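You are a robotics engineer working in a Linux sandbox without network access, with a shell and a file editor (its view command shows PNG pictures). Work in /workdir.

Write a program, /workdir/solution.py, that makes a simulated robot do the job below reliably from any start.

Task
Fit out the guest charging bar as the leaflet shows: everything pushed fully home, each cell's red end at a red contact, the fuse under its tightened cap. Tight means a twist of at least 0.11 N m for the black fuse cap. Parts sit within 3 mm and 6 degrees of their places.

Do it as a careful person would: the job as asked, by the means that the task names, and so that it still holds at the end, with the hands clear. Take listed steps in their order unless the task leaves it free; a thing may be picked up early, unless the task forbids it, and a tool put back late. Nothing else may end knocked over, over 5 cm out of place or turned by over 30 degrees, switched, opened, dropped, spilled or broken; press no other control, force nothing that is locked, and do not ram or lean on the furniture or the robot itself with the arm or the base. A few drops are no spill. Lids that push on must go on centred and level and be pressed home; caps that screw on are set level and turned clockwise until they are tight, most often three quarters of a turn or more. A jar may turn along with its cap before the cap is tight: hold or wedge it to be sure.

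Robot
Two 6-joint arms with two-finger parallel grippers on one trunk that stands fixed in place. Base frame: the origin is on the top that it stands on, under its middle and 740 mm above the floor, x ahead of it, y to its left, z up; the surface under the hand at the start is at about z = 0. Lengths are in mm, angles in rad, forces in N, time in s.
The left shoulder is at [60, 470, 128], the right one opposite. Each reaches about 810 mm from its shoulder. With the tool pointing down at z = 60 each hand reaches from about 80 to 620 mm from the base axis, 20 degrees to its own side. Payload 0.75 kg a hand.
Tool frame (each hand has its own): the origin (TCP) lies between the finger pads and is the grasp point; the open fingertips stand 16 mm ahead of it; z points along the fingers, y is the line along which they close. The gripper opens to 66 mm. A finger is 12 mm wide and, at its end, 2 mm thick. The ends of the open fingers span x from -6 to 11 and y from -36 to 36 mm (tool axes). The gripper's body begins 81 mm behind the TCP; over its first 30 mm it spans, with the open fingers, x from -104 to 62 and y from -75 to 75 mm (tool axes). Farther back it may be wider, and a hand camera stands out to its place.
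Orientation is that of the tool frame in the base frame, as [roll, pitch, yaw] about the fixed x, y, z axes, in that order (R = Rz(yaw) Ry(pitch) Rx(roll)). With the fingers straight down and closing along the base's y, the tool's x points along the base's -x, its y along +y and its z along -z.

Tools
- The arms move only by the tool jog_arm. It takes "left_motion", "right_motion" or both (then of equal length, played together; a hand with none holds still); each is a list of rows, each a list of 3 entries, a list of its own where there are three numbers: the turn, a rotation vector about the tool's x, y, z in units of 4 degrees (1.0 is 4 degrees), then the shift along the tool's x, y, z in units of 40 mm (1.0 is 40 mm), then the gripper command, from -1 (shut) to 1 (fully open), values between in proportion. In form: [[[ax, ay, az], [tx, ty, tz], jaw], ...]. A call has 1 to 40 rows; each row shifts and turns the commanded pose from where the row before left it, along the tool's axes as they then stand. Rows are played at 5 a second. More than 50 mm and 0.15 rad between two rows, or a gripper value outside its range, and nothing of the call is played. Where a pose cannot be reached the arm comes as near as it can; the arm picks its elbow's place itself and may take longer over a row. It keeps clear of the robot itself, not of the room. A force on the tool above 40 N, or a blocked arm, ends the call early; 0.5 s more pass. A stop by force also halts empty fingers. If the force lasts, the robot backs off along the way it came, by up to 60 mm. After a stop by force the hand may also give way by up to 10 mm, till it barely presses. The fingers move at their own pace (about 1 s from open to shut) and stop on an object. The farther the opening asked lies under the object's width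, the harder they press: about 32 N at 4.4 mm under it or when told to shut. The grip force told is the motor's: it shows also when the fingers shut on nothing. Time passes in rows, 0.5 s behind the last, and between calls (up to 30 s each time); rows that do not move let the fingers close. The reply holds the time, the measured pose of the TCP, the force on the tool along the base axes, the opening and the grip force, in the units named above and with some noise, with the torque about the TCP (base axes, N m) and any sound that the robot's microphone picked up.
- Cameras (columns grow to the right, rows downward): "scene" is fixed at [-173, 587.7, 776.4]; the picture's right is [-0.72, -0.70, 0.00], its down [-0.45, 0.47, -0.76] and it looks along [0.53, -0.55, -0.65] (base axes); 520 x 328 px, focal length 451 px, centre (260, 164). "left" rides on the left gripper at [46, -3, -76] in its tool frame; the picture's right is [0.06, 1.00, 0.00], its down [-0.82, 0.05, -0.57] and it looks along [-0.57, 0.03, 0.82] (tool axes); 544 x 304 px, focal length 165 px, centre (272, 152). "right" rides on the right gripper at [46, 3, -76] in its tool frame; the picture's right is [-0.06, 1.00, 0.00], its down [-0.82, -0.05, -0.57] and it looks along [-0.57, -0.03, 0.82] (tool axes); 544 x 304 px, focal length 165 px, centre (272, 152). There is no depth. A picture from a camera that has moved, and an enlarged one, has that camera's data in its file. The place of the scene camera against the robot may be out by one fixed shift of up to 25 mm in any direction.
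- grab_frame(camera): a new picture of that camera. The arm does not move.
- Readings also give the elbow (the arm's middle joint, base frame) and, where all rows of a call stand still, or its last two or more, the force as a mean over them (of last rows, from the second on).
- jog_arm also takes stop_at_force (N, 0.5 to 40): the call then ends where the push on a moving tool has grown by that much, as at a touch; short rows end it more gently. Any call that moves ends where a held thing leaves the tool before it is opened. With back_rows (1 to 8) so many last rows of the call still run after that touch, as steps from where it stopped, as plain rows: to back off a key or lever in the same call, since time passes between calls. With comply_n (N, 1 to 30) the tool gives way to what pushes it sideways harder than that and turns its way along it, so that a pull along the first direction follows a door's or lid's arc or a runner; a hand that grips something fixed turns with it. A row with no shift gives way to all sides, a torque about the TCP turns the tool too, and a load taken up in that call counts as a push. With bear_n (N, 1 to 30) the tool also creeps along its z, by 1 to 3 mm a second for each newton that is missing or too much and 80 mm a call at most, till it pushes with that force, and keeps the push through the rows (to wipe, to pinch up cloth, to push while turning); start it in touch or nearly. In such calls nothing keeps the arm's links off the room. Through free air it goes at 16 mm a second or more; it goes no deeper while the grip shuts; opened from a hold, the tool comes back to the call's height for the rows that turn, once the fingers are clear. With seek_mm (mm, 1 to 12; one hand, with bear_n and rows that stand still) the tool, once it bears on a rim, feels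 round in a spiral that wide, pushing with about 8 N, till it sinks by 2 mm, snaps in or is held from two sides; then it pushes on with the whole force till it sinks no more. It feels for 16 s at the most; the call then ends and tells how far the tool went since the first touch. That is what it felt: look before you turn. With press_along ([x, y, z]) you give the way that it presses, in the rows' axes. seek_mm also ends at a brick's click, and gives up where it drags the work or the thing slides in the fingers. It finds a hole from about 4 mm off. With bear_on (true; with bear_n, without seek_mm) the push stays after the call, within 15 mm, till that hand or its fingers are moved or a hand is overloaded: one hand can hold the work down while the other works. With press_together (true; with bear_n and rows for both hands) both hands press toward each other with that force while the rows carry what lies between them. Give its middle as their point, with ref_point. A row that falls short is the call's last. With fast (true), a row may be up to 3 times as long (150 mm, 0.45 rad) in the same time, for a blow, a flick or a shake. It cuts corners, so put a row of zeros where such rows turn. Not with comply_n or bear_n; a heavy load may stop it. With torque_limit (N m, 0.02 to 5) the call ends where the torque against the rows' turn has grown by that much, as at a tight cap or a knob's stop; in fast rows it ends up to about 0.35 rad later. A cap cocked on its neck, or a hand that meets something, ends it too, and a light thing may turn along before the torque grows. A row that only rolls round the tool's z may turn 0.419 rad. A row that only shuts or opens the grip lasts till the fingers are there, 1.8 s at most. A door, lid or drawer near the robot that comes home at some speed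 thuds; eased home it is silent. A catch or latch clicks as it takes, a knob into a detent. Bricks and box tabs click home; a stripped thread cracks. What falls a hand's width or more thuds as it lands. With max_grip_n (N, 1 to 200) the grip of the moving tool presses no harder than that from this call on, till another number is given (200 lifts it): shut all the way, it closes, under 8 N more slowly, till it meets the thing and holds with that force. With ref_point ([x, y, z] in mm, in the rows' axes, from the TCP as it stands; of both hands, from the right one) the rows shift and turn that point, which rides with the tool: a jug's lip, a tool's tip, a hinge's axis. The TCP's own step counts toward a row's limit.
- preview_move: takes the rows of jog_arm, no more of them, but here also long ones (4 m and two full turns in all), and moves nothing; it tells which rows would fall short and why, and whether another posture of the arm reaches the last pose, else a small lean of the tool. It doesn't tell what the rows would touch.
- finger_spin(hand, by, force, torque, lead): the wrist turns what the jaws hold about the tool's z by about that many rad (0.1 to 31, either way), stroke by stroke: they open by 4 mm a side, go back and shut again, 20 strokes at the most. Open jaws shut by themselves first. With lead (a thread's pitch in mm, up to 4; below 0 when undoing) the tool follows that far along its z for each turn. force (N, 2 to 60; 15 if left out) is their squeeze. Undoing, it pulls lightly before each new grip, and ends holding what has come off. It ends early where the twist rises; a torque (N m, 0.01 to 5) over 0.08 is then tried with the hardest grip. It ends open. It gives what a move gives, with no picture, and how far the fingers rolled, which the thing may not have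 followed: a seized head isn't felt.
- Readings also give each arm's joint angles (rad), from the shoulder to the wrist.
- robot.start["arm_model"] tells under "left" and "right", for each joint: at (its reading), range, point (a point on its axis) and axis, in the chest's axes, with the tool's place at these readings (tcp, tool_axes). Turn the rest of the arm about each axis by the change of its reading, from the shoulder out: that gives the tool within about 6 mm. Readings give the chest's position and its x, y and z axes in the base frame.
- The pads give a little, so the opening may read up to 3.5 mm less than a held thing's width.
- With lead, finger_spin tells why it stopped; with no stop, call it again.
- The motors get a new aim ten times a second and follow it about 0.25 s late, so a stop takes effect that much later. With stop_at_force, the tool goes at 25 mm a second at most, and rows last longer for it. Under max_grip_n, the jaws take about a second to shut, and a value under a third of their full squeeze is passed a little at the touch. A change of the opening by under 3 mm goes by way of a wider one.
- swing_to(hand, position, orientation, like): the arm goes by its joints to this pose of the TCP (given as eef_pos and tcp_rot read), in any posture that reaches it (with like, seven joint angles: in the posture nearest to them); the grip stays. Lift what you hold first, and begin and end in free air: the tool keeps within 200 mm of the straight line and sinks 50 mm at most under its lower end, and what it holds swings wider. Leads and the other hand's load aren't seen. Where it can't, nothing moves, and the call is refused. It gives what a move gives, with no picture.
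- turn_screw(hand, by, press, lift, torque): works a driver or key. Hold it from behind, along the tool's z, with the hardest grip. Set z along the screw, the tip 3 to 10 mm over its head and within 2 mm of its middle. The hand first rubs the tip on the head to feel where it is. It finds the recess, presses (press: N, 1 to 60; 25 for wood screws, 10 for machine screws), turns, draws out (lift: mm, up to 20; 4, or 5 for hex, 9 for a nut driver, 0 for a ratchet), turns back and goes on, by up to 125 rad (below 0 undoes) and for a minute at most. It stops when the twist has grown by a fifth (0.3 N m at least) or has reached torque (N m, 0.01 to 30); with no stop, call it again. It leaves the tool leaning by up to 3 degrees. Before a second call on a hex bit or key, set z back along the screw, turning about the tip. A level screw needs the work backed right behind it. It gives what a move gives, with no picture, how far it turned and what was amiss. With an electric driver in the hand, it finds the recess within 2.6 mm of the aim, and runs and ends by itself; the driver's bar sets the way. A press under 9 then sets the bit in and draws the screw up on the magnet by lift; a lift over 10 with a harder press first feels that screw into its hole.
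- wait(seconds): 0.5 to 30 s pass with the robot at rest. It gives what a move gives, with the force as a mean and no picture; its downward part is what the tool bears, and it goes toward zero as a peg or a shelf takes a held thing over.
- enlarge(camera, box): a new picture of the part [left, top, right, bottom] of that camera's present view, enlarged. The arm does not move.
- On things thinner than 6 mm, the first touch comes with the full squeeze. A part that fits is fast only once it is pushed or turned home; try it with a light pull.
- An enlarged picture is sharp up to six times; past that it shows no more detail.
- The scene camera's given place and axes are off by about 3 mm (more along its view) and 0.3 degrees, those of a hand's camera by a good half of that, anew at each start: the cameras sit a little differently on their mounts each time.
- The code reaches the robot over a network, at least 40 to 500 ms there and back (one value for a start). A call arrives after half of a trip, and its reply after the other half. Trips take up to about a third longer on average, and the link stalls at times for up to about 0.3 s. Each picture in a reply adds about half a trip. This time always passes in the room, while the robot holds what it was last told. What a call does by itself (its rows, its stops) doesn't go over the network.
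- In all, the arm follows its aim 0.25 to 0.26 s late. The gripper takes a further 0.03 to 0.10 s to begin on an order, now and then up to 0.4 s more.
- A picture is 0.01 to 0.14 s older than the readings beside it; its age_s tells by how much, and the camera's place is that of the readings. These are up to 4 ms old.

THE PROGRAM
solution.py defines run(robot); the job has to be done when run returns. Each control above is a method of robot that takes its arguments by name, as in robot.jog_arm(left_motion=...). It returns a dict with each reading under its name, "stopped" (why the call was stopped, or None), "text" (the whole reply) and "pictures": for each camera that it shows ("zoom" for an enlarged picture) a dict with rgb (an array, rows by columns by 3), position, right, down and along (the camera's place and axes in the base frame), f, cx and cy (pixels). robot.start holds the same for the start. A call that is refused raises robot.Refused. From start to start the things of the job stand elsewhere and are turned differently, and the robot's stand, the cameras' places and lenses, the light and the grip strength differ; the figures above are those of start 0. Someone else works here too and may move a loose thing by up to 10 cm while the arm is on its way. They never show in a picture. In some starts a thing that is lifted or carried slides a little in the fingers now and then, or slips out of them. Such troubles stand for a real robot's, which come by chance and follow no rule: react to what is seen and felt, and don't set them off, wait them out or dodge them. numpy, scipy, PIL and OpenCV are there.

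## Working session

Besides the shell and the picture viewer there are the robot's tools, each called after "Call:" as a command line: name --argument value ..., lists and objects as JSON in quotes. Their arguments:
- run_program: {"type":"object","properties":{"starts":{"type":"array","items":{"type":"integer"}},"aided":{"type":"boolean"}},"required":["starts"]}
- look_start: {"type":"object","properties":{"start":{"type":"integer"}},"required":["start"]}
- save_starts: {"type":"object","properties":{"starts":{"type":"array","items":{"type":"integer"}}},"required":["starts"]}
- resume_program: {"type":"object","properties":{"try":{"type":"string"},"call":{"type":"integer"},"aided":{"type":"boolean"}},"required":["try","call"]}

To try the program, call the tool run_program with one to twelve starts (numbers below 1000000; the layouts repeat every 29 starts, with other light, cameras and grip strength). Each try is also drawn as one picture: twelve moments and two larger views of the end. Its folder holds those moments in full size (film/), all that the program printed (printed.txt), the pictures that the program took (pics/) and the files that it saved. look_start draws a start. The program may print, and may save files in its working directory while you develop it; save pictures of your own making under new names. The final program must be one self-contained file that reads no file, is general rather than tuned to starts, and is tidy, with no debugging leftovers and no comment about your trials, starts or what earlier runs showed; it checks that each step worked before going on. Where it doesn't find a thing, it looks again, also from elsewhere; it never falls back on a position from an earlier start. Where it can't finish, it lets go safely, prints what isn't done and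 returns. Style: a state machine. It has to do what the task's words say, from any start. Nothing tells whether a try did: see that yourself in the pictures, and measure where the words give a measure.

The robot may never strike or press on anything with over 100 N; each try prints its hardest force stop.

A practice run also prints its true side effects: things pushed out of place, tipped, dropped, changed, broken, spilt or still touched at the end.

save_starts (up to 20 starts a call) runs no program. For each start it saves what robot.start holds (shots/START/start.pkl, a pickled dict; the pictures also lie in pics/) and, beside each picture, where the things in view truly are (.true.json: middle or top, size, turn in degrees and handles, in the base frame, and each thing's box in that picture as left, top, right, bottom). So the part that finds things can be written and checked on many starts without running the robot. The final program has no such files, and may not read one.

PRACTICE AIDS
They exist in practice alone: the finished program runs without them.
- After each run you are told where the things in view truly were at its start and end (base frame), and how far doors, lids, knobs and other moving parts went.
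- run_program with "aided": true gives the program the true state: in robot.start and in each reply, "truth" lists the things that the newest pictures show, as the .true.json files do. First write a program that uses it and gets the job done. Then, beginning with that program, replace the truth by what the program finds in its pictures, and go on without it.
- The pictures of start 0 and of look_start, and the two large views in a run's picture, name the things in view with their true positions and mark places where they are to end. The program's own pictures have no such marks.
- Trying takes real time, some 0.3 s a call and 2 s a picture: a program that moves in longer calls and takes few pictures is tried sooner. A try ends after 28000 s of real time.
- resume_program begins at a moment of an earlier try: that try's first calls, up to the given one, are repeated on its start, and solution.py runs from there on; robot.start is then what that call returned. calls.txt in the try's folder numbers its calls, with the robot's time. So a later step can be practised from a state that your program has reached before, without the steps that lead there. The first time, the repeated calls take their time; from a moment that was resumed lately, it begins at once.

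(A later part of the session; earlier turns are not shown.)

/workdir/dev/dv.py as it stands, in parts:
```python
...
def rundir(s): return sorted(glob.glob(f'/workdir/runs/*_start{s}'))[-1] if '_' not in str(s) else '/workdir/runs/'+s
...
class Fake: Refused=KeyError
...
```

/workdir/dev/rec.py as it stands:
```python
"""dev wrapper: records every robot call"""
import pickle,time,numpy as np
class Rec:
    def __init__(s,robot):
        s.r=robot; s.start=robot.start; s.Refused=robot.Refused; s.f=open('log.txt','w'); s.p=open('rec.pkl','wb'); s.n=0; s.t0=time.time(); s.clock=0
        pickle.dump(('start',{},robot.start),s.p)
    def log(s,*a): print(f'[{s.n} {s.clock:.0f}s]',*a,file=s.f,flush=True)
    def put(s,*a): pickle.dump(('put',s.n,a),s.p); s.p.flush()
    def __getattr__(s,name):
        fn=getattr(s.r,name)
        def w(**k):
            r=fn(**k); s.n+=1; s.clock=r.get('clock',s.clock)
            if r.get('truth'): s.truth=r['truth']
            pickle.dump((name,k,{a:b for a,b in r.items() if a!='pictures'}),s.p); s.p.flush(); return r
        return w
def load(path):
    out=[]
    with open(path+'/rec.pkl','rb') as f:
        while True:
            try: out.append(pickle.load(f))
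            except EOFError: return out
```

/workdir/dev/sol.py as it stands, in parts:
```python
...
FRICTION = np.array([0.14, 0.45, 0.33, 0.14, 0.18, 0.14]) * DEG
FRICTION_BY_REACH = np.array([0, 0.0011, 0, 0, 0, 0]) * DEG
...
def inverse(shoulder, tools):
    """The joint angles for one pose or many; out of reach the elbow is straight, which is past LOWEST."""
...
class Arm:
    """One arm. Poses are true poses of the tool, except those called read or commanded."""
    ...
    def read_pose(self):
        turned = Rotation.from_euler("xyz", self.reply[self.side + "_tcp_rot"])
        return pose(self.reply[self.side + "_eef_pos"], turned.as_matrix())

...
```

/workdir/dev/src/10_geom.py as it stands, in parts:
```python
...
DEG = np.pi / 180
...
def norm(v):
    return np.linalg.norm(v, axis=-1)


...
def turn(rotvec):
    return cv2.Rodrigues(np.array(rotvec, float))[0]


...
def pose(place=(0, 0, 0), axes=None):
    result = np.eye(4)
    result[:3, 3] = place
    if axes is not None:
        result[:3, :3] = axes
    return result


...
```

```bash
cd /workdir/runs/017_start25; sed -n 1,150p log.txt | cut -c1-190
```

```text
[0 0s] == CALIBRATE fuse cpu 1
[4 12s] tips [ 2.3 0.6 -2.9 0. 0. 0. ] 0.59
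[5 12s] bar 0.84 [274.1 14.8 0. 0. 0. -2.7] [ 0. 0.04 0.03 -0.4 -0.39 -0.02]
[7 16s] bar 0.77 [278.5 15.3 0. 0. 0. -0.6] [-0.01 0.17 -0.11 -0.34 -0.43 -2.1 ]
[9 21s] bar 0.89 [279.6 16.7 0. 0. 0. 0.1] [ 0.02 -0.02 0.08 -0.36 -0.41 -2.73]
[12 30s] tips [ 1.6 -0.6 -2.9 0. 0.1 0.1] 0.56
[13 30s] bar 0.92 [285.8 19.5 0. 0. 0. 0.9] [ 0.04 -0.12 0.09 1.06 -3.19 1.3 ]
[15 34s] bar 0.82 [284.9 20.3 0. 0. 0. 0.5] [ 0.5 -0.12 0.12 0.77 -3.32 2.04]
[17 38s] bar 0.95 [285.1 21. 0. 0. 0. 0.4] [ 0.81 -0.17 0.25 0.64 -3.51 2.47]
[17 38s] == SURVEY fuse cpu 2
[42 75s] found red travel adaptor [397.4 57.6 23.1 -1.4 -0.2 88.8] 0.63 1.00
[42 75s] found green blanking plug [ 509.5 -305.4 16.6 -0. -0. 136.3] 0.72 1.00
[42 75s] found blue flat-pin charger [ 418.3 -247.4 15. -0. 0. 167.7] 0.72 1.00
[42 75s] found teal mini fan [466.2 89.8 20.2 -0. -0. 89.6] 0.59 1.00
[42 75s] found yellow night light [361.2 284.3 8.4 0. -0. 48.3] 0.72 1.00
[42 75s] found purple cell [ 436.6 -126.9 35.6 90. 9.9 -0.9] 0.51 0.95
[42 75s] found purple cell [ 474.6 -127.6 37.3 90. -9.6 179.3] 0.50 0.84
[42 75s] found silver battery charger [396. -32. 23.6 -0. -0. 89.2] 0.69 1.00
[42 75s] found black USB charger [398. 132.5 23.6 -0. -0. 89.5] 0.77 1.00
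[42 75s] found fuse cap [ 323. -280.6 2.3 0. 0. 97.6] 0.67 1.00
[42 75s] found white USB charger [398.9 207. 23.7 -0. -0. 89.2] 0.89 1.00
[42 75s] found fuse [ 424. -187.6 3.5 -0. -0. -0.7] 0.45 1.00
[42 75s] == CHOOSE fuse cpu 34
[42 75s] == LOCATE fuse cpu 34
[47 115s] located [ 423.2 -187.2 5.1 0. 0. -29.5] [(np.float64(0.53), 1.0), (np.float64(0.54), 1.0), (np.float64(0.48), 1.0)] moved [-0.9 0.4 1.6 0. 0. 0. ]
[47 115s] == PLAN fuse cpu 36
[47 115s] leg right w 6.30 tilt -0.00 tool [ 424.5 -184.9 44.6 180. 0. -119.5] goal [ 288.6 -218.4 29. 0. 0. -179.3] True
[47 115s] == APPROACH fuse cpu 36
[50 122s] near [-0.3 0.4 -0.1 1.8 -0.6 -0. ] 0.54 0.67 20.45 1.00
[52 124s] near [ 0.7 0.6 -0.3 1.2 -0.9 -0.1] 0.54 0.58 25.70 1.00
[52 124s] == GRIP fuse cpu 37
[53 127s] miss 18 [-0.44 0.39 1.37] [2.3, 2.3, 4.9]
[56 131s] miss 0 [1.49 0.76 2.73] [10.7, 7.8, -3.1]
[57 133s] opening 4.90 of 6.30 miss [1.6 2.05 2.34]
[57 133s] == CARRY fuse cpu 37
[60 140s] in hand [ 0.6 -0.1 2.4 -0.1 3.8 0.1] 0.48 26.31
[60 140s] base [ 0.61 -2.12 -0.41] total [ 0.6 -2.1 -0.4 0.1 -0. -0.1] 0.91 177.60
[60 140s] offset [ 2.26 2.63 46.42] [ 3.7 -0. 0. ]
[60 140s] room 4.63 leeway 0.50 support 0.48
[60 140s] == INSERT fuse cpu 37
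[62 143s] in hand [-0. 0.1 -0. -0.1 0. -0. ] 0.47 25.09
[62 143s] base [-0.05 0.22 0.51] total [ 0.6 -1.9 0.1 0.1 -0.1 -0.1] 0.91 166.40
[62 143s] offset [ 1.41 0.17 28.26] [ 0.5 -0.6 -0. ]
[66 150s] peck [0. 0.] [-0.53 -0.65 19.73] [-0.56 0.16 10.14] IN [0.5, 2.2, 3.4]
[67 150s] in hand [ 0.2 -0.1 0.3 0.2 0.7 0. ] 0.66 15.57
[67 150s] base [-0.17 0.01 0.16] total [ 0.4 -1.9 0.3 0. -0. -0.1] 0.92 136.00
[67 150s] offset [-0.01 -0.84 9.43] [0.6 0.6 0. ]
[67 150s] == PRESS fuse cpu 37
[68 152s] press 4 [-1.17 -0.2 2.66] [0.8 0.8 0. ] [0.8, 3.9, 5.6]
[69 154s] press [-1.12 -0.32 -0.95] [2.3, 2.7, 4.5]
[70 155s] eased [-1.23 -0.22 -1.15] [-2.7, -0.6, -1.2]
[70 155s] == RELEASE fuse cpu 37
[72 159s] == CHECK fuse cpu 37
[73 159s] base [ 0.1 -0.01 -0.71] total [ 0.5 -1.9 -0.5 0.2 -0.1 -0.1] 0.89 226.40
[73 159s] check [-0.2 0. 0.6 0.1 -0.3 -0. ] 0.68 28.16 1.00 snapped False
[73 159s] == CHOOSE fuse cpu 37
[73 159s] == LOCATE fuse cap cpu 37
[77 164s] located [ 323.3 -282.9 1.6 0. 0. 20.4] [(np.float64(0.59), 1.0), (np.float64(0.59), 1.0), (np.float64(0.59), 1.0)] moved [ 0.3 -2.3 -0.7 0. 0. -0. ]
[77 164s] == PLAN fuse cap cpu 40
[77 164s] leg right w 24 tilt -0.00 tool [ 323.3 -282.9 27.6 -180. -0. 110.4] goal [ 288.6 -218.4 40. 0. 0. 0.7] True
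[77 164s] == APPROACH fuse cap cpu 40
[80 171s] near [ 0.1 0.1 -0. 0.2 0.4 -0.3] 0.40 0.01 126.02 0.01
[80 171s] SETBACK it is no longer there
[80 171s] == RECOVER fuse cap cpu 40
[80 171s] == LOCATE fuse cap cpu 40
[84 177s] located [ 313.9 -269.2 34.5 90. -53.9 90.5] [(np.float64(0.09), 0.07), (0.0, 1.0), (np.float64(0.26), 1.0)] moved [-9.5 13.7 32.9 -0.7 90. 0. ]
[84 177s] == SEARCH fuse cap cpu 41
[88 184s] searched [ 294.9 -340.7 2.8 -0. 0. 17.9] 0.64 1.00
[88 184s] SETBACK it was not where it had been
[88 184s] == RECOVER fuse cap cpu 42
[88 184s] == LOCATE fuse cap cpu 42
[92 191s] located [ 295.2 -342. 1.8 -0. -0. -140.5] [(np.float64(0.62), 1.0), (np.float64(0.62), 1.0), (np.float64(0.62), 1.0)] moved [ 0.3 -1.2 -1. 0. 0. -0. ]
[92 191s] == PLAN fuse cap cpu 44
[92 191s] leg right w 24 tilt -0.00 tool [ 295.2 -342. 27.8 -180. 0. 69.5] goal [ 288.6 -218.4 40. 0. 0. -119.3] True
[92 191s] == APPROACH fuse cap cpu 44
[95 197s] near [ 0.7 0.3 0.6 -0.4 -0.1 -0.4] 0.57 0.49 124.91 1.00
[97 200s] near [ 0.1 -0.1 -0.4 -0.1 -0.1 -0.2] 0.55 0.48 129.96 0.97
[97 200s] == GRIP fuse cap cpu 44
[98 202s] miss 18 [-0.35 -0.86 0.54] [1.9, -0.1, 5.7]
[101 207s] miss 0 [-0.73 0.07 -0.56] [1.0, 1.4, -5.5]
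[102 208s] opening 21.90 of 24 miss [-1.5 -0.5 -1.3]
[102 208s] == CARRY fuse cap cpu 45
[105 213s] in hand [ 1.2 0.1 0.9 -0.4 -0.2 0. ] 0.51 112.56
[105 213s] base [ 0.77 -1.95 0.31] total [ 0.8 -2. 0.3 -0.1 -0. -0.1] 0.93 132.80
[105 213s] offset [ 4.28 3.43 43.49] [ 0.4 -1.6 0. ]
[105 213s] room 6.14 leeway 0.56 support 0.51
[105 213s] == INSERT fuse cap cpu 45
[107 217s] in hand [ 0. 0. -0.4 0.1 -1. -0.2] 0.51 104.33
[107 217s] base [-0.29 -0.08 -0.03] total [ 0.5 -2. 0.3 0. -0. -0.1] 0.95 96.00
[107 217s] offset [ 3.45 -0.99 16.18] [-1.3 -0.5 -0. ]
[111 223s] peck [0. 0.] [-0.33 0.25 9.82] [ 0.23 -0.37 7.69] out [-1.2, -0.9, 20.8]
[115 229s] peck [-0.25 0.25] [-0.15 -0.24 10.48] [0.9 0.88 7.8 ] out [1.0, -1.1, 21.9]
[117 231s] in hand [ 0. -0.3 -0.5 1. 0.2 0.1] 0.50 103.92
[117 231s] base [-0.07 0.07 -0.38] total [ 0.4 -2. -0.1 -0.1 0. -0.1] 0.94 112.00
[117 231s] offset [ 0.05 -3.29 15.56] [ 0.1 1.2 -0. ]
[121 237s] peck [-0.25 0.25] [-0.93 0.66 10.33] [0.4 0.96 7.91] out [-5.3, -5.5, 19.8]
[124 242s] peck [-0.5 0. ] [0.02 0.18 9.98] [1.25 1.43 8.57] out [2.6, 4.0, 21.2]
[126 244s] in hand [-0.5 -0.1 0.2 0.2 -0.9 -0.1] 0.50 104.94
[126 244s] base [ 0.14 -0.24 -0.04] total [ 0.5 -2.2 -0.1 -0. -0. -0.1] 0.95 96.00
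[126 244s] offset [-0.49 -2.3 16.43] [-0.6 -0. -0. ]
[130 250s] peck [-0.5 0. ] [ 0.37 0.41 10.64] [0.94 0.98 8.11] out [-1.0, -2.4, 24.8]
[134 256s] peck [-0.5 0. ] [ 0.49 0.09 10.34] [0.63 0.26 7.97] out [2.4, -0.6, 23.8]
[136 258s] in hand [-0.3 -0. -1. 0.1 -1.8 0.3] 0.51 101.68
[136 258s] base [0.18 0.03 0.2 ] total [ 0.7 -2.2 0.1 -0. 0.1 -0.1] 0.94 112.00
[136 258s] offset [-0.88 -3.23 15.74] [-1.8 0.3 0. ]
[139 264s] peck [-0.75 0. ] [-1.02 0.43 10.08] [-1.01 2.09 5.19] IN [1.0, 1.9, 20.9]
[140 264s] in hand [-0.5 0.1 0.3 -0.3 -1.1 -0.1] 0.53 114.47
[140 264s] base [-0.26 -0.15 0.1 ] total [ 0.5 -2.3 0.2 0. -0. -0.1] 0.95 94.40
[140 264s] offset [0.03 0.37 4.46] [-0.5 -0.4 -0. ]
[140 264s] == PRESS fuse cap cpu 46
[141 266s] press 4 [-0.72 1.87 4.63] [ 0. -0.5 -0. ] [1.9, 3.9, 20.9]
[142 267s] eased [-0.81 1.89 4.44] [6.1, 6.6, 2.1]
[142 267s] == TIGHTEN fuse cap cpu 46
[143 337s] spun 0.19 3 [ 287.7 -218.3 54.9 -175.9 -4.4 45.4] 65.10
[144 362s] STOPPED the arm has no room for the strokes
[144 362s] spun 0.05 3 [ 286.9 -220.6 54.8 -175. -3.6 44. ] 22.30
[147 368s] SETBACK it does not get tight
[147 368s] == RECOVER fuse cap cpu 46
[147 368s] == LOCATE fuse cap cpu 46
[151 373s] located [ 288.6 -220.3 45.2 -1.6 -0.7 151.6] [(np.float64(0.57), 0.87), (np.float64(0.58), 0.86), (np.float64(0.52), 0.9)] moved [-0.5 0.4 5.1 1.7 -0.1 0. ]
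[151 373s] == PLAN fuse cap cpu 48
[151 373s] leg right w 24 tilt -0.00 tool [ 288.5 -221.1 71.2 179.3 1.6 -118.4] goal [ 288.6 -218.4 40. 0. 0. 0.7] True
[151 373s] == APPROACH fuse cap cpu 48
[154 384s] near [-1.2 1.8 1.1 -1. -0.2 -0.4] 0.51 0.46 128.62 1.00
[156 386s] near [ 0.3 -0.1 -0.8 -0.2 -0. -0.4] 0.53 0.54 129.95 1.00
[156 386s] == GRIP fuse cap cpu 48
[157 389s] miss 18 [-0.48 0.95 -0.51] [1.8, 1.1, 4.4]
[159 392s] miss 0 [-0.25 0.44 0.33] [0.3, 1.8, 1.4]
[160 393s] opening 23.00 of 24 miss [-0.15 0.45 0.32]
[160 393s] == PRESS fuse cap cpu 48
[161 395s] press 4 [-0.43 -0.45 5.38] [ 0.9 -0.7 0. ] [1.4, 1.7, 20.1]
[162 396s] eased [-0.56 -0.35 5.18] [3.2, 5.1, 2.9]
[162 396s] == TIGHTEN fuse cap cpu 49
[163 454s] STOPPED the arm has no room for the strokes
[163 454s] spun 6.74 8 [ 287.7 -219.3 71.1 -179.1 -1. 49.8] 22.80
[166 459s] SETBACK it does not get tight
[166 459s] == RECOVER fuse cap cpu 49
[166 459s] == LOCATE fuse cap cpu 49
[170 465s] located [ 289.1 -220.1 41.6 -0. 0. -78.4] [(np.float64(0.5), 0.79), (np.float64(0.51), 0.78), (np.float64(0.51), 0.78)] moved [ 0.5 -1.7 1.6 0. 0. 0. ]
[170 465s] == PLAN fuse cap cpu 50
[170 465s] leg right w 24 tilt -0.00 tool [ 289.1 -220.1 67.6 -180. 0. 11.6] goal [ 288.6 -218.4 40. 0. 0. 0.7] True
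[170 465s] == APPROACH fuse cap cpu 50
[174 480s] near [-1.2 -0.3 2.4 -0.1 0. -0.8] 0.48 0.47 126.75 1.00
[176 482s] near [-0.1 -0. -0.4 -0. 0. 0.3] 0.52 0.61 130.38 0.99
[176 482s] == GRIP fuse cap cpu 51
[177 485s] miss 18 [-0.19 -1.1 0.36] [1.2, 2.0, 5.6]
[180 489s] miss 0 [-0.34 -0.44 0.73] [2.7, 1.9, -5.1]
[181 491s] opening 22.60 of 24 miss [-0.08 -2.12 0.5 ]
[181 491s] == PRESS fuse cap cpu 51
[182 492s] press 4 [-1.01 -0.1 3.68] [ 0.2 -0.1 -0. ] [1.4, -0.7, 18.3]
```

View /workdir/runs/017_start25/film.png

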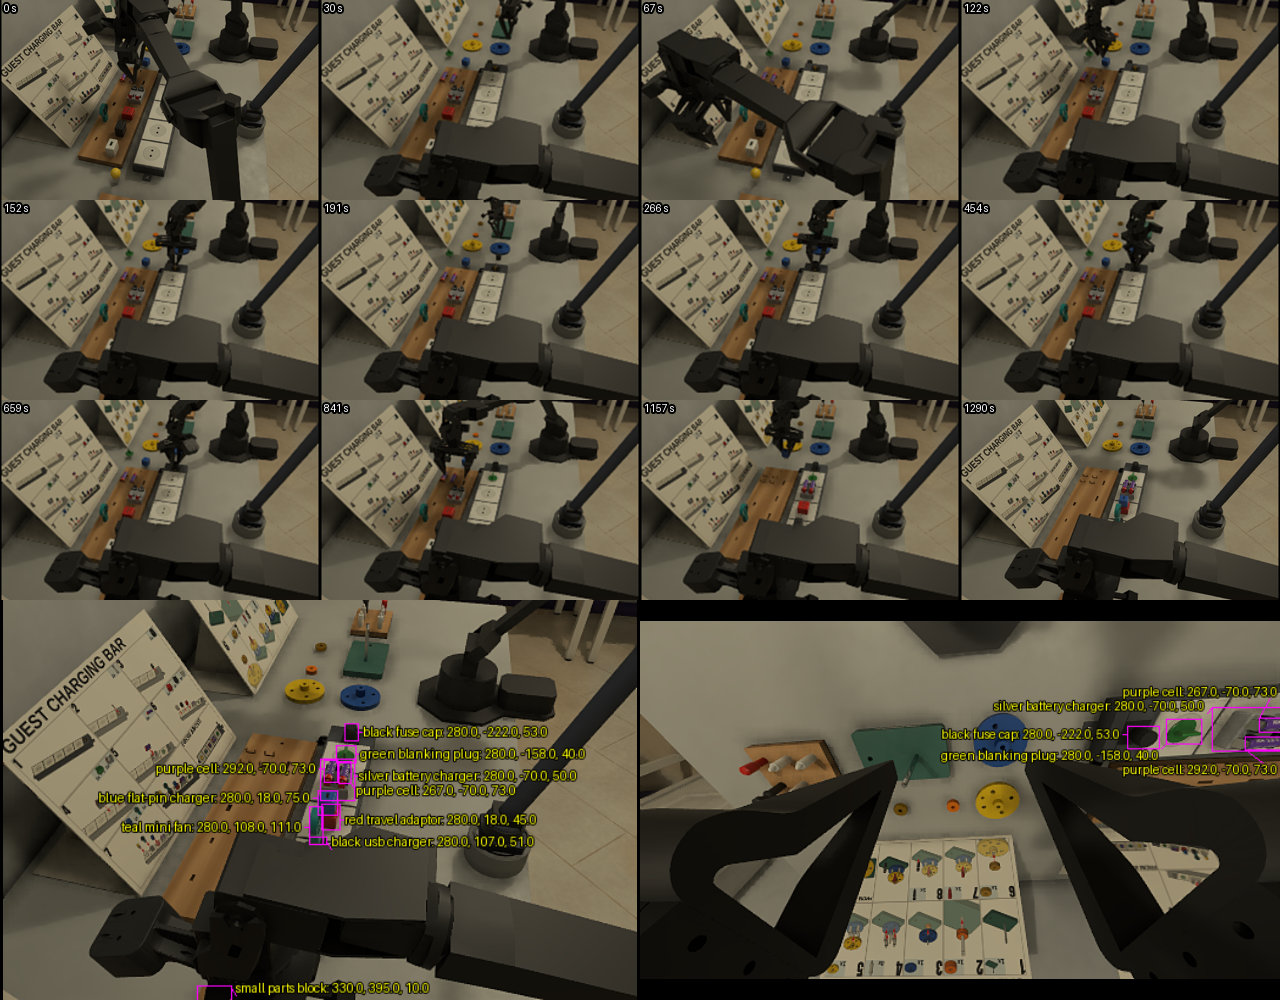

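```bash
cd /workdir/runs/017_start25; sed -n '151,$p' log.txt | grep -E "spun|STOPPED|peck|check|HEARD|opening|leg|SETBACK|miss 0|eased" | cut -c1-150; tail -1 log.txt
```

```text
[183 494s] eased [-1.09 -0.01 3.58] [1.3, -1.8, -0.1]
[184 563s] spun 5.29 5 [ 297.5 -227.5 55.2 -178.9 0.5 47.5] 64.40
[185 626s] spun 0.35 2 [ 285.5 -220.6 54.7 -176.3 2. 55.7] 65.30
[188 631s] SETBACK it does not get tight
[192 636s] leg right w 24 tilt -0.00 tool [ 287.7 -219.5 67.7 -180. 0. -48.5] goal [ 288.6 -218.4 40. 0. 0. 0.7] True
[201 658s] miss 0 [-0.01 0.45 0.46] [0.6, 2.0, -5.3]
[202 659s] opening 21.90 of 24 miss [-1.56 -0.07 -0.63]
[204 662s] eased [-0.43 -0.47 2.36] [-1.7, -1.6, -0.9]
[205 692s] STOPPED the arm has no room for the strokes
[205 692s] spun 4.78 5 [ 288.2 -219.2 68.1 -178.1 -0.1 48.8] 23.00
[208 697s] SETBACK it does not get tight
[212 703s] leg right w 24 tilt -0.00 tool [ 288.9 -220.5 66. 180. 0. -71.3] goal [ 288.6 -218.4 40. 0. 0. 0.7] True
[221 724s] miss 0 [ 0.37 -0.26 0.11] [7.5, 8.6, -1.8]
[222 726s] opening 21.90 of 24 miss [-1.27 0.22 0.05]
[224 729s] eased [-0.28 -0.45 1.26] [0.2, -0.5, -0.5]
[225 757s] STOPPED the twist at the wrist rose to the torque asked for
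[225 757s] spun 3.32 3 [ 284.6 -210.8 71.4 179.8 -0.5 113.8] 55.30
[229 762s] check [-0.2 0.7 1.7 -1.3 -0.3 0. ] 0.53 127.83 1.00 snapped False
[233 769s] leg right w 5 tilt -0.00 tool [ 506.8 -306.6 40.5 180. -0. -48.4] goal [ 287.8 -154.4 40. 0. 0. 90.7] True
[243 793s] miss 0 [ 0.3 0.06 -0.15] [4.2, 2.4, -1.2]
[244 795s] opening 3.90 of 5 miss [-1.15 0.63 -0.34]
[251 808s] peck [0. 0.] [ 0.67 -0.17 21.48] [ 1.07 2.33 13.35] IN [3.5, 5.6, 7.3]
[254 812s] HEARD snap
[256 816s] eased [ 1.63 1.75 -1.13] [-3.6, -4.0, -3.4]
[259 820s] check [-0. 0.5 -1.6 -2.6 0.6 -0.2] 0.74 176.45 0.77 snapped True
[263 826s] leg right w 50 tilt -0.00 tool [ 393.3 -34.1 49.4 -180. -0.1 89.1] goal [286.7 -66.4 40. 0. 0. 90.7] True
[270 848s] miss 0 [ 0.24 -0.3 1.62] [2.2, 4.3, 4.0]
[271 850s] opening 49.10 of 50 miss [-0.08 0.08 2.01]
[280 865s] peck [0. 0.] [-0.12 -0.25 22.58] [-0.91 0.77 12.51] IN [1.4, 3.7, 7.0]
[283 869s] HEARD snap
[285 872s] eased [-0.84 0.16 -0.42] [-8.7, -12.5, -8.1]
[288 876s] check [ 0.1 -0.5 -0.5 -0.1 -0.5 0. ] 0.67 557.66 0.98 snapped True
[292 882s] leg right w 14.40 tilt 90.00 tool [ 433.5 -131.8 48.3 174.5 -0. 89.2] goal [ 299.2 -66.3 73.2 90. 30. -179.3] True
[302 900s] miss 0 [ 0.22 -0.09 -0.12] [7.7, 6.4, 0.0]
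[303 901s] opening 12.90 of 14.40 miss [ 0.2 -0.1 -0.22]
[312 920s] peck [0. 0.] [-0.3 -0.53 13.92] [-0.51 -0.18 6.36] IN [0.5, 1.0, 5.9]
[314 922s] HEARD snap
[316 925s] eased [ 0.69 0.61 -0.26] [-1.6, -4.0, -3.4]
[319 930s] check [-0.4 -0.5 1.4 -1.2 -0. 0.1] 0.62 127.07 0.85 snapped True
[323 935s] leg right w 14.40 tilt 90.00 tool [ 471.7 -125.9 48. -176.1 0. -90.9] goal [ 274.2 -66.6 73.2 90. 15. -179.3] True
[330 948s] miss 0 [-0.16 0.1 -0.8 ] [2.7, 4.0, 5.2]
[331 950s] opening 13.10 of 14.40 miss [-0.67 0.91 0.02]
[340 965s] peck [0. 0.] [ 0.52 0.19 15.05] [1.05 0.51 6.17] IN [1.1, 0.9, 7.1]
[342 967s] HEARD snap
[344 970s] eased [0.38 0.35 0.63] [1.4, 1.2, -0.5]
[347 974s] check [-0.2 -0.6 1.8 -0.9 -0. -0. ] 0.62 125.92 0.92 snapped True
[351 980s] leg left w 38 tilt -0.00 tool [ 396.4 57.8 50.1 -179.9 0. 179. ] goal [285.6 21.6 40. 0. 0. 90.7] True
[360 1002s] miss 0 [-0.19 -0.19 -1.58] [-0.5, 1.4, 4.2]
[361 1004s] opening 36.90 of 38 miss [-0.41 -0.38 -1.08]
[370 1018s] peck [0. 0.] [-0.05 0.21 21.91] [-0.08 -0.03 12.73] IN [-0.3, -1.8, 4.7]
[373 1022s] HEARD snap
[375 1025s] eased [ 0.32 0.29 -1.18] [1.4, -7.4, -0.4]
[378 1029s] check [ 0.3 0.1 -2.2 -0.8 0.8 0. ] 0.75 216.49 0.93 snapped True
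[382 1036s] leg left w 38 tilt -0.00 tool [ 402.2 132.5 56.7 -180. -0. 179. ] goal [284.4 109.6 40. 0. 0. 90.7] True
[391 1051s] miss 0 [ 0.53 -0.21 1.76] [11.3, -11.0, -1.3]
[392 1053s] opening 36.90 of 38 miss [-0.13 -0.58 1.46]
[401 1067s] peck [0. 0.] [ 0.12 -0.59 21.16] [ 0.27 0.08 12.59] IN [-1.4, 0.5, 6.8]
[404 1071s] HEARD snap
[406 1074s] eased [ 0.27 -0.4 -0.35] [0.1, -1.3, -1.5]
[409 1078s] check [ 0.3 0.2 -1.5 -0.7 0.9 0. ] 0.84 214.06 0.92 snapped True
[413 1084s] leg left w 38 tilt -0.00 tool [ 401.5 207.1 55.7 -180. -0. 178.9] goal [283.3 197.6 40. 0. 0. 90.7] True
[421 1099s] miss 0 [0.6 0.12 0.42] [0.0, -0.6, 4.3]
[422 1100s] opening 36.90 of 38 miss [ 0.68 -0. 0.62]
[430 1113s] peck [0. 0.] [ 0.03 0.32 21.36] [ 0.23 -0.06 11.98] IN [3.3, -2.9, 6.7]
[433 1117s] HEARD snap
[435 1120s] eased [ 0.45 0.25 -0.27] [1.1, -1.0, -6.6]
[438 1124s] check [ 0.1 0.1 -0.4 -0.5 0.1 -0.1] 0.69 207.18 0.92 snapped True
[443 1134s] leg right w 28 tilt 10.00 tool [ 417.9 -250.2 41.6 180. 10. 77.4] goal [285.6 21.6 68. 0. 0. -89.3] True
[452 1153s] miss 0 [0.18 0.42 0.48] [-6.1, -4.7, 0.1]
[453 1154s] opening 26.90 of 28 miss [ 1.11 -0.38 0.63]
[460 1168s] peck [0. 0.] [-0.36 0.13 19.77] [-0.76 0.12 8.6 ] IN [1.4, 4.2, 7.5]
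[462 1170s] HEARD snap
[464 1173s] eased [-1.18 0.12 0.92] [4.9, 13.3, 4.5]
[467 1178s] check [-1. 0. 2.1 0.2 -0.4 -0.5] 0.81 182.53 0.95 snapped True
[471 1185s] leg left w 12 tilt 20.00 tool [466.5 93.5 49. 180. 20. 88.9] goal [284.4 109.6 80. 0. 0. 90.7] True
[481 1209s] miss 0 [ 1.85 -0.46 2.64] [13.4, -11.1, -2.3]
[482 1211s] opening 10.90 of 12 miss [ 0.71 -1.36 2.04]
[491 1225s] peck [0. 0.] [-0.11 -0.3 11.25] [ 0.13 -1.5 9.39] out [2.7, -1.0, 18.0]
[495 1231s] peck [0. 0.] [-0.21 1.73 9.64] [0.09 1.06 5.47] IN [-1.9, 6.6, 10.3]
[498 1235s] HEARD snap
[500 1238s] eased [-0.36 3.58 0.48] [7.3, -6.9, 0.0]
[503 1242s] check [ 0.4 1.4 0.7 -0.5 -0.5 0. ] 0.74 136.45 0.97 snapped True
[507 1248s] leg left w 28 tilt 20.00 tool [361.5 284.9 57. 180. 20. 84.5] goal [283.3 197.6 80. 0. 0. -89.3] True
[515 1263s] miss 0 [-0.53 -0.01 -0.96] [0.0, -0.1, 4.6]
[516 1264s] opening 26.20 of 28 miss [0.13 0.45 0.15]
[523 1277s] peck [0. 0.] [ 0.24 -0.17 12.43] [ 0.24 -0.65 4.35] IN [0.3, -1.4, 12.1]
[525 1279s] HEARD snap
[527 1282s] eased [-2.42 3.36 0.63] [3.5, -6.2, 1.0]
[530 1286s] check [-0.2 0.8 1.2 -0.2 -0.5 0.3] 0.78 125.09 1.00 snapped True
[530 1286s] == FINISH yellow night light cpu 99
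```

```bash
cd /workdir/dev; python3 -c "
import rec
for d in ('017_start25','017_start5','014_start54'):
  L=[x for x in rec.load('/workdir/runs/'+d) if x[0]!='put']
  for k,x in enumerate(L):
    if x[0]=='finger_spin':
        h=x[1]['hand']; p=[y for y in L[:k] if h+'_joint angles' in y[2]][-1]
        print(d,k,round(x[2]['clock']-p[2]['clock']),p[2][h+'_joint angles'],x[2][h+'_joint angles'],x[2][h+'_gripper_width'],x[2][h+'_force'],[l for l in x[2]['text'].split('\n') if not l.startswith(('left','right','chest','clock'))])
"
```

```text
017_start25 143 70 [0.787, 0.023, 0.0, 2.096, 0.054, 1.002, 2.3] [0.778, 0.059, 0.0, 2.115, 0.086, 0.953, 3.047] 65.1 [-4.2, 2.4, 5.3] ['fingers rolled: 0.192', 'strokes: 3']
017_start25 144 26 [0.778, 0.059, 0.0, 2.115, 0.086, 0.953, 3.047] [0.766, 0.059, 0.0, 2.114, 0.103, 0.967, 3.047] 22.3 [-0.9, 5.6, 0.6] ['fingers rolled: 0.052', 'strokes: 3', 'stopped: the arm has no room for the strokes']
017_start25 163 57 [0.817, 0.059, 0.0, 2.047, -0.005, 1.075, -0.267] [0.81, 0.061, 0.0, 2.044, 0.012, 1.08, 3.047] 22.8 [-0.9, 2.6, 1.5] ['fingers rolled: 6.737', 'strokes: 8', 'stopped: the arm has no room for the strokes']
017_start25 184 69 [0.822, 0.072, 0.0, 2.037, -0.012, 1.087, -2.536] [0.771, 0.108, 0.0, 2.044, 0.014, 1.059, 3.047] 64.4 [9.8, -4.9, 3.5] ['fingers rolled: 5.288', 'strokes: 5']
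017_start25 185 63 [0.771, 0.108, 0.0, 2.044, 0.014, 1.059, 3.047] [0.785, 0.119, 0.0, 2.033, 0.061, 1.096, 2.897] 65.3 [-1.6, 2.2, 3.2] ['fingers rolled: 0.349', 'strokes: 2']
017_start25 205 30 [0.81, 0.073, 0.0, 2.035, 0.002, 1.087, -1.518] [0.799, 0.077, 0.0, 2.035, 0.03, 1.089, 3.047] 23.0 [-0.2, 3.5, 2.0] ['fingers rolled: 4.782', 'strokes: 5', 'stopped: the arm has no room for the strokes']
017_start25 225 28 [0.815, 0.073, 0.0, 2.042, -0.005, 1.079, -1.101] [0.838, 0.079, 0.0, 2.019, 0.0, 1.098, 1.965] 55.3 [-1.6, -1.8, -0.6] ['fingers rolled: 3.316', 'strokes: 3', 'stopped: the twist at the wrist rose to the torque asked for']
017_start5 124 44 [0.918, 0.154, 0.0, 1.913, 0.03, 1.086, 2.482] [0.902, 0.154, 0.0, 1.918, 0.058, 1.079, 3.06] 23.0 [-1.9, 4.0, 1.7] ['fingers rolled: 1.1', 'strokes: 4', 'stopped: the arm has no room for the strokes']
017_start5 142 68 [0.906, 0.15, 0.0, 1.922, 0.054, 1.073, 1.182] [0.906, 0.15, 0.0, 1.929, 0.052, 1.058, 2.677] 56.2 [-0.4, -0.1, 1.3] ['fingers rolled: 8.116', 'strokes: 6']
017_start5 143 28 [0.906, 0.15, 0.0, 1.929, 0.052, 1.058, 2.677] [0.901, 0.148, 0.0, 1.932, 0.061, 1.056, 2.737] 22.1 [5.8, 6.0, 4.8] ['fingers rolled: 0.052', 'strokes: 3', 'stopped: the arm has no room for the strokes']
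017_start5 162 83 [0.906, 0.155, 0.0, 1.925, 0.052, 1.07, 0.267] [0.899, 0.131, 0.0, 1.943, 0.059, 1.066, 2.714] 65.7 [2.4, 2.4, -2.1] ['fingers rolled: 8.727', 'strokes: 6']
017_start5 163 46 [0.899, 0.131, 0.0, 1.943, 0.059, 1.066, 2.714] [0.951, 0.136, 0.0, 1.941, 0.066, 1.049, 1.897] 0.8 [-2.0, -0.9, -0.8] ['fingers rolled: 1.85', 'strokes: 2', 'stopped: the grip shut on nothing']
017_start5 182 13 [0.902, 0.159, 0.0, 1.915, 0.056, 1.082, -1.203] [0.904, 0.159, 0.0, 1.916, 0.054, 1.084, -0.529] 35.2 [2.2, 2.4, -0.3] ['fingers rolled: 0.087', 'strokes: 2', 'stopped: the twist at the wrist rose to the torque asked for']
014_start54 73 70 [0.824, 0.08, 0.0, 2.018, -0.017, 1.119, -0.253] [0.819, 0.066, 0.0, 2.019, -0.01, 1.129, 2.829] 66.0 [4.6, 3.4, 0.7] ['fingers rolled: 10.681', 'strokes: 6']
014_start54 75 102 [0.819, 0.066, 0.0, 2.019, -0.01, 1.129, 2.829] [0.819, 0.103, 0.0, 2.016, -0.017, 1.107, 1.052] 66.0 [1.1, 1.3, 0.7] ['fingers rolled: 9.32', 'strokes: 5', 'stopped: the twist at the wrist rose to the torque asked for']
014_start54 77 12 [0.819, 0.103, 0.0, 2.016, -0.017, 1.107, 1.052] [0.82, 0.103, 0.0, 2.018, -0.021, 1.105, 1.168] 35.8 [2.0, 1.1, -0.5] ['fingers rolled: 0.0', 'strokes: 2', 'stopped: the twist at the wrist rose to the torque asked for']
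```

```bash
cd /workdir/dev; cat > t_lead.py <<'EOF'
from dv import *; import rec
def leads(s):
    L=rec.load(rundir(s)); r=Fake(); r.start=L[0][2]; A={h:Arm(r,h) for h in ('left','right')}; out=[]; st=None
    for x in L[1:]:
        if x[0]=='put':
            if x[2][0]=='state':
                st=x[2][1]
                for h,w in zip(A,x[2][3]['arms']): A[h].commanded=w['commanded']
        elif x[0]=='jog_arm':
            h='left' if 'left_motion' in x[1] else 'right'; a=A[h]; q0=a.joints; cs=[inverse(a.shoulder,a.commanded)]
            for rv,t,j in x[1][h+'_motion']: a.commanded=a.commanded@pose(np.array(t)*40,turn(np.array(rv)*4*DEG)); cs.append(inverse(a.shoulder,a.commanded))
            a.reply=x[2]; a.read=a.read_pose(); out.append(dict(h=h,st=st,q0=q0,q=a.joints,c=np.array(cs),reach=norm(a.read[:2,3]-a.shoulder[:2]),F=x[2][h+'_force']))
    return out
if __name__=='__main__':
  for s in sys.argv[1:]:
    O=leads(s)
    for h in ('left','right'):
        for j in range(6):
            R=[(np.sign(o['q'][j]-o['q0'][j]),(o['c'][-1][j]-o['q'][j])/DEG,(o['reach']-400)/100,abs(o['q'][j]-o['q0'][j])/DEG) for o in O if o['h']==h and o['st'] in('GRIP','INSERT') and abs(o['q'][j]-o['q0'][j])>0.12*DEG and o['F'][2]<9]
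            R=np.array(R); X=np.c_[np.ones(len(R)),R[:,2],R[:,0],R[:,0]*R[:,2],R[:,0]*np.minimum(R[:,3],2)]; b=np.linalg.lstsq(X,R[:,1],rcond=None)[0]
            print(s,h,j,len(R),'sag,/reach,fr,/reach,/size',b,'res',np.std(R[:,1]-X@b).round(3),'model',((FRICTION+FRICTION_BY_REACH*400)/DEG)[j].round(2))
EOF
python3 t_lead.py 25 5; grep -E "peck|check|HEARD|opening|leg|SETBACK|miss 0|located" ../runs/017_start5/log.txt | sed -n '28,80p' | sed 's/np.float64//g' | cut -c1-170
```

```text
25 left 0 20 sag,/reach,fr,/reach,/size [-0.19  0.07  0.03  0.05  0.14] res 0.09 model 0.14
25 left 1 29 sag,/reach,fr,/reach,/size [-0.17 -0.27  0.96  0.14 -0.04] res 0.141 model 0.89
25 left 2 32 sag,/reach,fr,/reach,/size [ 0.3   0.06  0.28 -0.06 -0.03] res 0.202 model 0.33
25 left 3 32 sag,/reach,fr,/reach,/size [-0.27 -0.1   0.21 -0.03 -0.22] res 0.286 model 0.14
25 left 4 34 sag,/reach,fr,/reach,/size [-0.23 -0.1   0.17 -0.01 -0.05] res 0.223 model 0.18
25 left 5 30 sag,/reach,fr,/reach,/size [-0.17  0.16  0.09 -0.11  0.02] res 0.204 model 0.14
25 right 0 50 sag,/reach,fr,/reach,/size [-0.03 -0.02  0.06  0.04  0.05] res 0.132 model 0.14
25 right 1 55 sag,/reach,fr,/reach,/size [-0.33 -0.31  0.59 -0.13 -0.1 ] res 0.423 model 0.89
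25 right 2 70 sag,/reach,fr,/reach,/size [-0.17  0.01  0.36  0.04  0.03] res 0.275 model 0.33
25 right 3 56 sag,/reach,fr,/reach,/size [-0.09  0.12  0.09  0.06  0.05] res 0.224 model 0.14
25 right 4 83 sag,/reach,fr,/reach,/size [-0.06 -0.18  0.08 -0.04  0.02] res 0.221 model 0.18
25 right 5 56 sag,/reach,fr,/reach,/size [-0.04 -0.07  0.04 -0.05  0.12] res 0.221 model 0.14
5 left 0 26 sag,/reach,fr,/reach,/size [-0.01 -0.04  0.13  0.05  0.01] res 0.107 model 0.14
5 left 1 34 sag,/reach,fr,/reach,/size [-0.42 -0.44  1.16  0.3  -0.06] res 0.186 model 0.89
5 left 2 39 sag,/reach,fr,/reach,/size [-0.06  0.06  0.29 -0.06  0.07] res 0.228 model 0.33
5 left 3 43 sag,/reach,fr,/reach,/size [ 0.14 -0.09  0.37 -0.17 -0.53] res 0.389 model 0.14
5 left 4 47 sag,/reach,fr,/reach,/size [-0.22  0.07  0.05  0.02  0.08] res 0.306 model 0.18
5 left 5 42 sag,/reach,fr,/reach,/size [-0.05  0.01  0.23 -0.05 -0.25] res 0.366 model 0.14
5 right 0 42 sag,/reach,fr,/reach,/size [-0.06 -0.07  0.07 -0.04  0.2 ] res 0.105 model 0.14
5 right 1 68 sag,/reach,fr,/reach,/size [-0.8  -0.57  0.93  0.27  0.03] res 0.381 model 0.89
5 right 2 93 sag,/reach,fr,/reach,/size [-0.14 -0.08  0.28 -0.01 -0.  ] res 0.286 model 0.33
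5 right 3 58 sag,/reach,fr,/reach,/size [0.01 0.12 0.05 0.01 0.12] res 0.206 model 0.14
5 right 4 97 sag,/reach,fr,/reach,/size [-0.01 -0.05  0.   -0.02  0.08] res 0.262 model 0.18
5 right 5 56 sag,/reach,fr,/reach,/size [-0.01 -0.15  0.16 -0.11  0.02] res 0.197 model 0.14
[166 540s] SETBACK it does not get tight
[170 544s] located [ 284.6 -173.5 38.1 0.4 1.4 -149.5] [((0.53), 0.81), ((0.52), 0.78), ((0.53), 0.81)] moved [ 2.3 0.4 -1.9 0.4 -1.4 0. ]
[170 544s] leg right w 24 tilt -0.00 tool [ 283.9 -173.6 64.1 -178.6 -0.4 -59.5] goal [ 282.3 -173.8 40. 0. 0. 0.1] True
[178 560s] miss 0 [-0.56 -0.31 -1.1 ] [-0.2, -1.8, -5.8]
[179 561s] opening 22.00 of 24 miss [-1.07 -0.95 -2.31]
[186 581s] check [ 0.3 0.1 1.4 -0.5 0. 0. ] 0.50 128.36 1.00 snapped False
[190 588s] located [ 412.7 -102.3 21.1 1.3 0.1 88.5] [((0.68), 1.0), ((0.68), 1.0), ((0.68), 1.0)] moved [ 1.3 -2.2 2.4 -0. 1.3 -0.1]
[190 588s] leg right w 5 tilt -0.00 tool [413.3 -99.5 43.1 178.7 -0.1 -91.5] goal [ 282.1 -109.8 40. 0. 0. 90.1] True
[197 602s] miss 0 [-0.74 0.24 -0.33] [-0.1, 0.9, 4.3]
[198 603s] opening 3.90 of 5 miss [-0.41 0.21 0.98]
[207 616s] peck [0. 0.] [-0.54 -0.96 21.7 ] [ 0.76 1.49 15.89] out [2.2, 5.5, 7.8]
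[211 621s] peck [-0.25 -0.25] [-0.98 -0.84 19.48] [-0.33 -0.4 17.83] out [1.5, 4.1, 18.6]
[215 626s] peck [ 0.25 -0.25] [-0.14 0.01 20.96] [ 0.64 1.55 15.96] out [-0.4, 5.1, 5.4]
[217 629s] peck [ 0.25 -0.75] [ 0.44 -0.58 21.76] [ 1.01 0.11 17.49] out [3.4, 4.8, 17.8]
[222 635s] peck [-1.25 0. ] [-1.32 -0.01 21.54] [ 0.3 2.5 13.31] IN [1.9, 5.4, 7.3]
[225 638s] HEARD snap
[230 645s] check [-0.1 0.4 -2.1 -1.3 0.9 -0.1] 0.68 174.37 0.78 snapped True
[234 650s] located [411.7 -10.9 22.3 0.2 -0.1 88.8] [((0.69), 1.0), ((0.69), 1.0), ((0.69), 1.0)] moved [-1. -0.5 0. 0.1 0.2 0. ]
[234 650s] leg right w 50 tilt 10.00 tool [411.8 -10. 45.6 179.8 10.1 -91.2] goal [281.9 -21.8 40. 0. 0. 90.1] True
[241 666s] miss 0 [-0.13 -0.13 0.8 ] [2.3, 1.9, 4.0]
[242 668s] opening 49.10 of 50 miss [0.24 0.07 2.45]
[251 680s] peck [0. 0.] [ 0.31 -0.16 21.41] [ 0.76 1.44 12.6 ] IN [3.0, 4.4, 6.9]
[255 685s] HEARD snap
[260 692s] check [ 0.1 0.6 -0.4 1.4 -0.1 -0. ] 0.65 601.66 0.99 snapped True
[264 697s] located [ 489.5 -125.4 33.5 90. 18.5 -172.6] [((0.67), 1.0), ((0.68), 1.0), ((0.67), 1.0)] moved [-0.6 1.6 -1.3 -0.1 -0. 0.2]
[264 697s] leg right w 14.40 tilt 90.00 tool [ 488.4 -122.7 45.4 -176.5 -0. -82.6] goal [ 294.4 -21.8 73.2 90. 15. -179.9] True
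[271 710s] miss 0 [0.33 0.04 0.34] [1.2, 1.2, 4.1]
[272 711s] opening 20.50 of 14.40 miss [-0.09 0.32 0.83]
[273 712s] SETBACK the fingers did not close on it as planned
[278 718s] located [ 490.1 -126.3 32.6 90. 16.6 -173. ] [((0.62), 1.0), ((0.62), 1.0), ((0.62), 1.0)] moved [-0.3 0.1 -1. 0.7 0.1 -0.2]
[278 718s] leg right w 14.40 tilt -90.00 tool [ 490.1 -129.1 44.6 178.4 0. 97. ] goal [ 294.4 -21.8 73.2 90. 15. -179.9] True
[287 736s] miss 0 [-1.94 -1.81 -2.05] [2.0, 1.9, 3.0]
[288 737s] opening 20.40 of 14.40 miss [-0.69 -2.4 -1.95]
[289 738s] SETBACK the fingers did not close on it as planned
[294 744s] located [ 493.8 -126.5 33.6 90. 8.7 -172.9] [((0.66), 1.0), ((0.66), 1.0), ((0.67), 1.0)] moved [ 2.4 -1.2 0.7 -0.2 -0. 0.1]
[294 744s] leg right w 14.40 tilt -90.00 tool [ 492.3 -129.5 45.5 171.3 0. 97.1] goal [ 294.4 -21.8 73.2 90. 0. -179.9] True
[301 756s] miss 0 [ 0.36 -0.47 0.15] [1.3, 1.6, 4.6]
[302 757s] opening 20.70 of 14.40 miss [ 0.73 -0.62 0.69]
[303 758s] SETBACK the fingers did not close on it as planned
[308 765s] located [ 495.2 -124.5 32.9 90. 54.1 -172.7] [((0.61), 1.0), ((0.6), 1.0), ((0.61), 1.0)] moved [ 1.6 0.4 -0.4 -0.4 -0.1 0.2]
[308 765s] leg right w 14.40 tilt 90.00 tool [ 493. -122. 44.8 -170.9 -0. -82.7] goal [ 294.4 -21.8 73.2 90. 45. -179.9] True
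[316 781s] miss 0 [-0.47 0.03 -1.44] [0.7, 2.1, 4.7]
[317 782s] opening 20.50 of 14.40 miss [-0.24 0.09 -0.83]
[318 783s] SETBACK the fingers did not close on it as planned
[323 790s] located [ 492.7 -126.3 34.1 90. 9.6 -172.5] [((0.65), 0.98), ((0.65), 0.98), ((0.65), 0.98)] moved [ 0.1 -0.4 0.9 0.2 0. 0.5]
[323 790s] leg right w 14.40 tilt 105.00 tool [ 493.9 -126.6 46.3 174.4 14.9 -83.9] goal [ 294.4 -21.8 73.2 90. 15. -179.9] True
[330 802s] miss 0 [-0.74 -0.15 -0.6 ] [2.6, 0.6, 4.4]
[331 804s] opening 20.50 of 14.40 miss [-0.88 -0.23 -0.38]
[332 805s] SETBACK the fingers did not close on it as planned
[337 811s] located [ 492.1 -126.6 33.9 90. 19.9 -172.9] [((0.57), 0.98), ((0.57), 0.99), ((0.57), 0.98)] moved [-0.1 -1.8 1.5 0.3 0. -0.4]
[337 811s] leg right w 14.40 tilt -105.00 tool [ 491.9 -132.5 44.7 174.9 -15. 98.4] goal [ 294.4 -21.8 73.2 90. 15. -179.9] True
[346 830s] miss 0 [-0.23 -0.45 0.12] [8.4, 4.0, -3.7]
[347 831s] opening 20.50 of 14.40 miss [ 1.42 -0.62 0.67]
```

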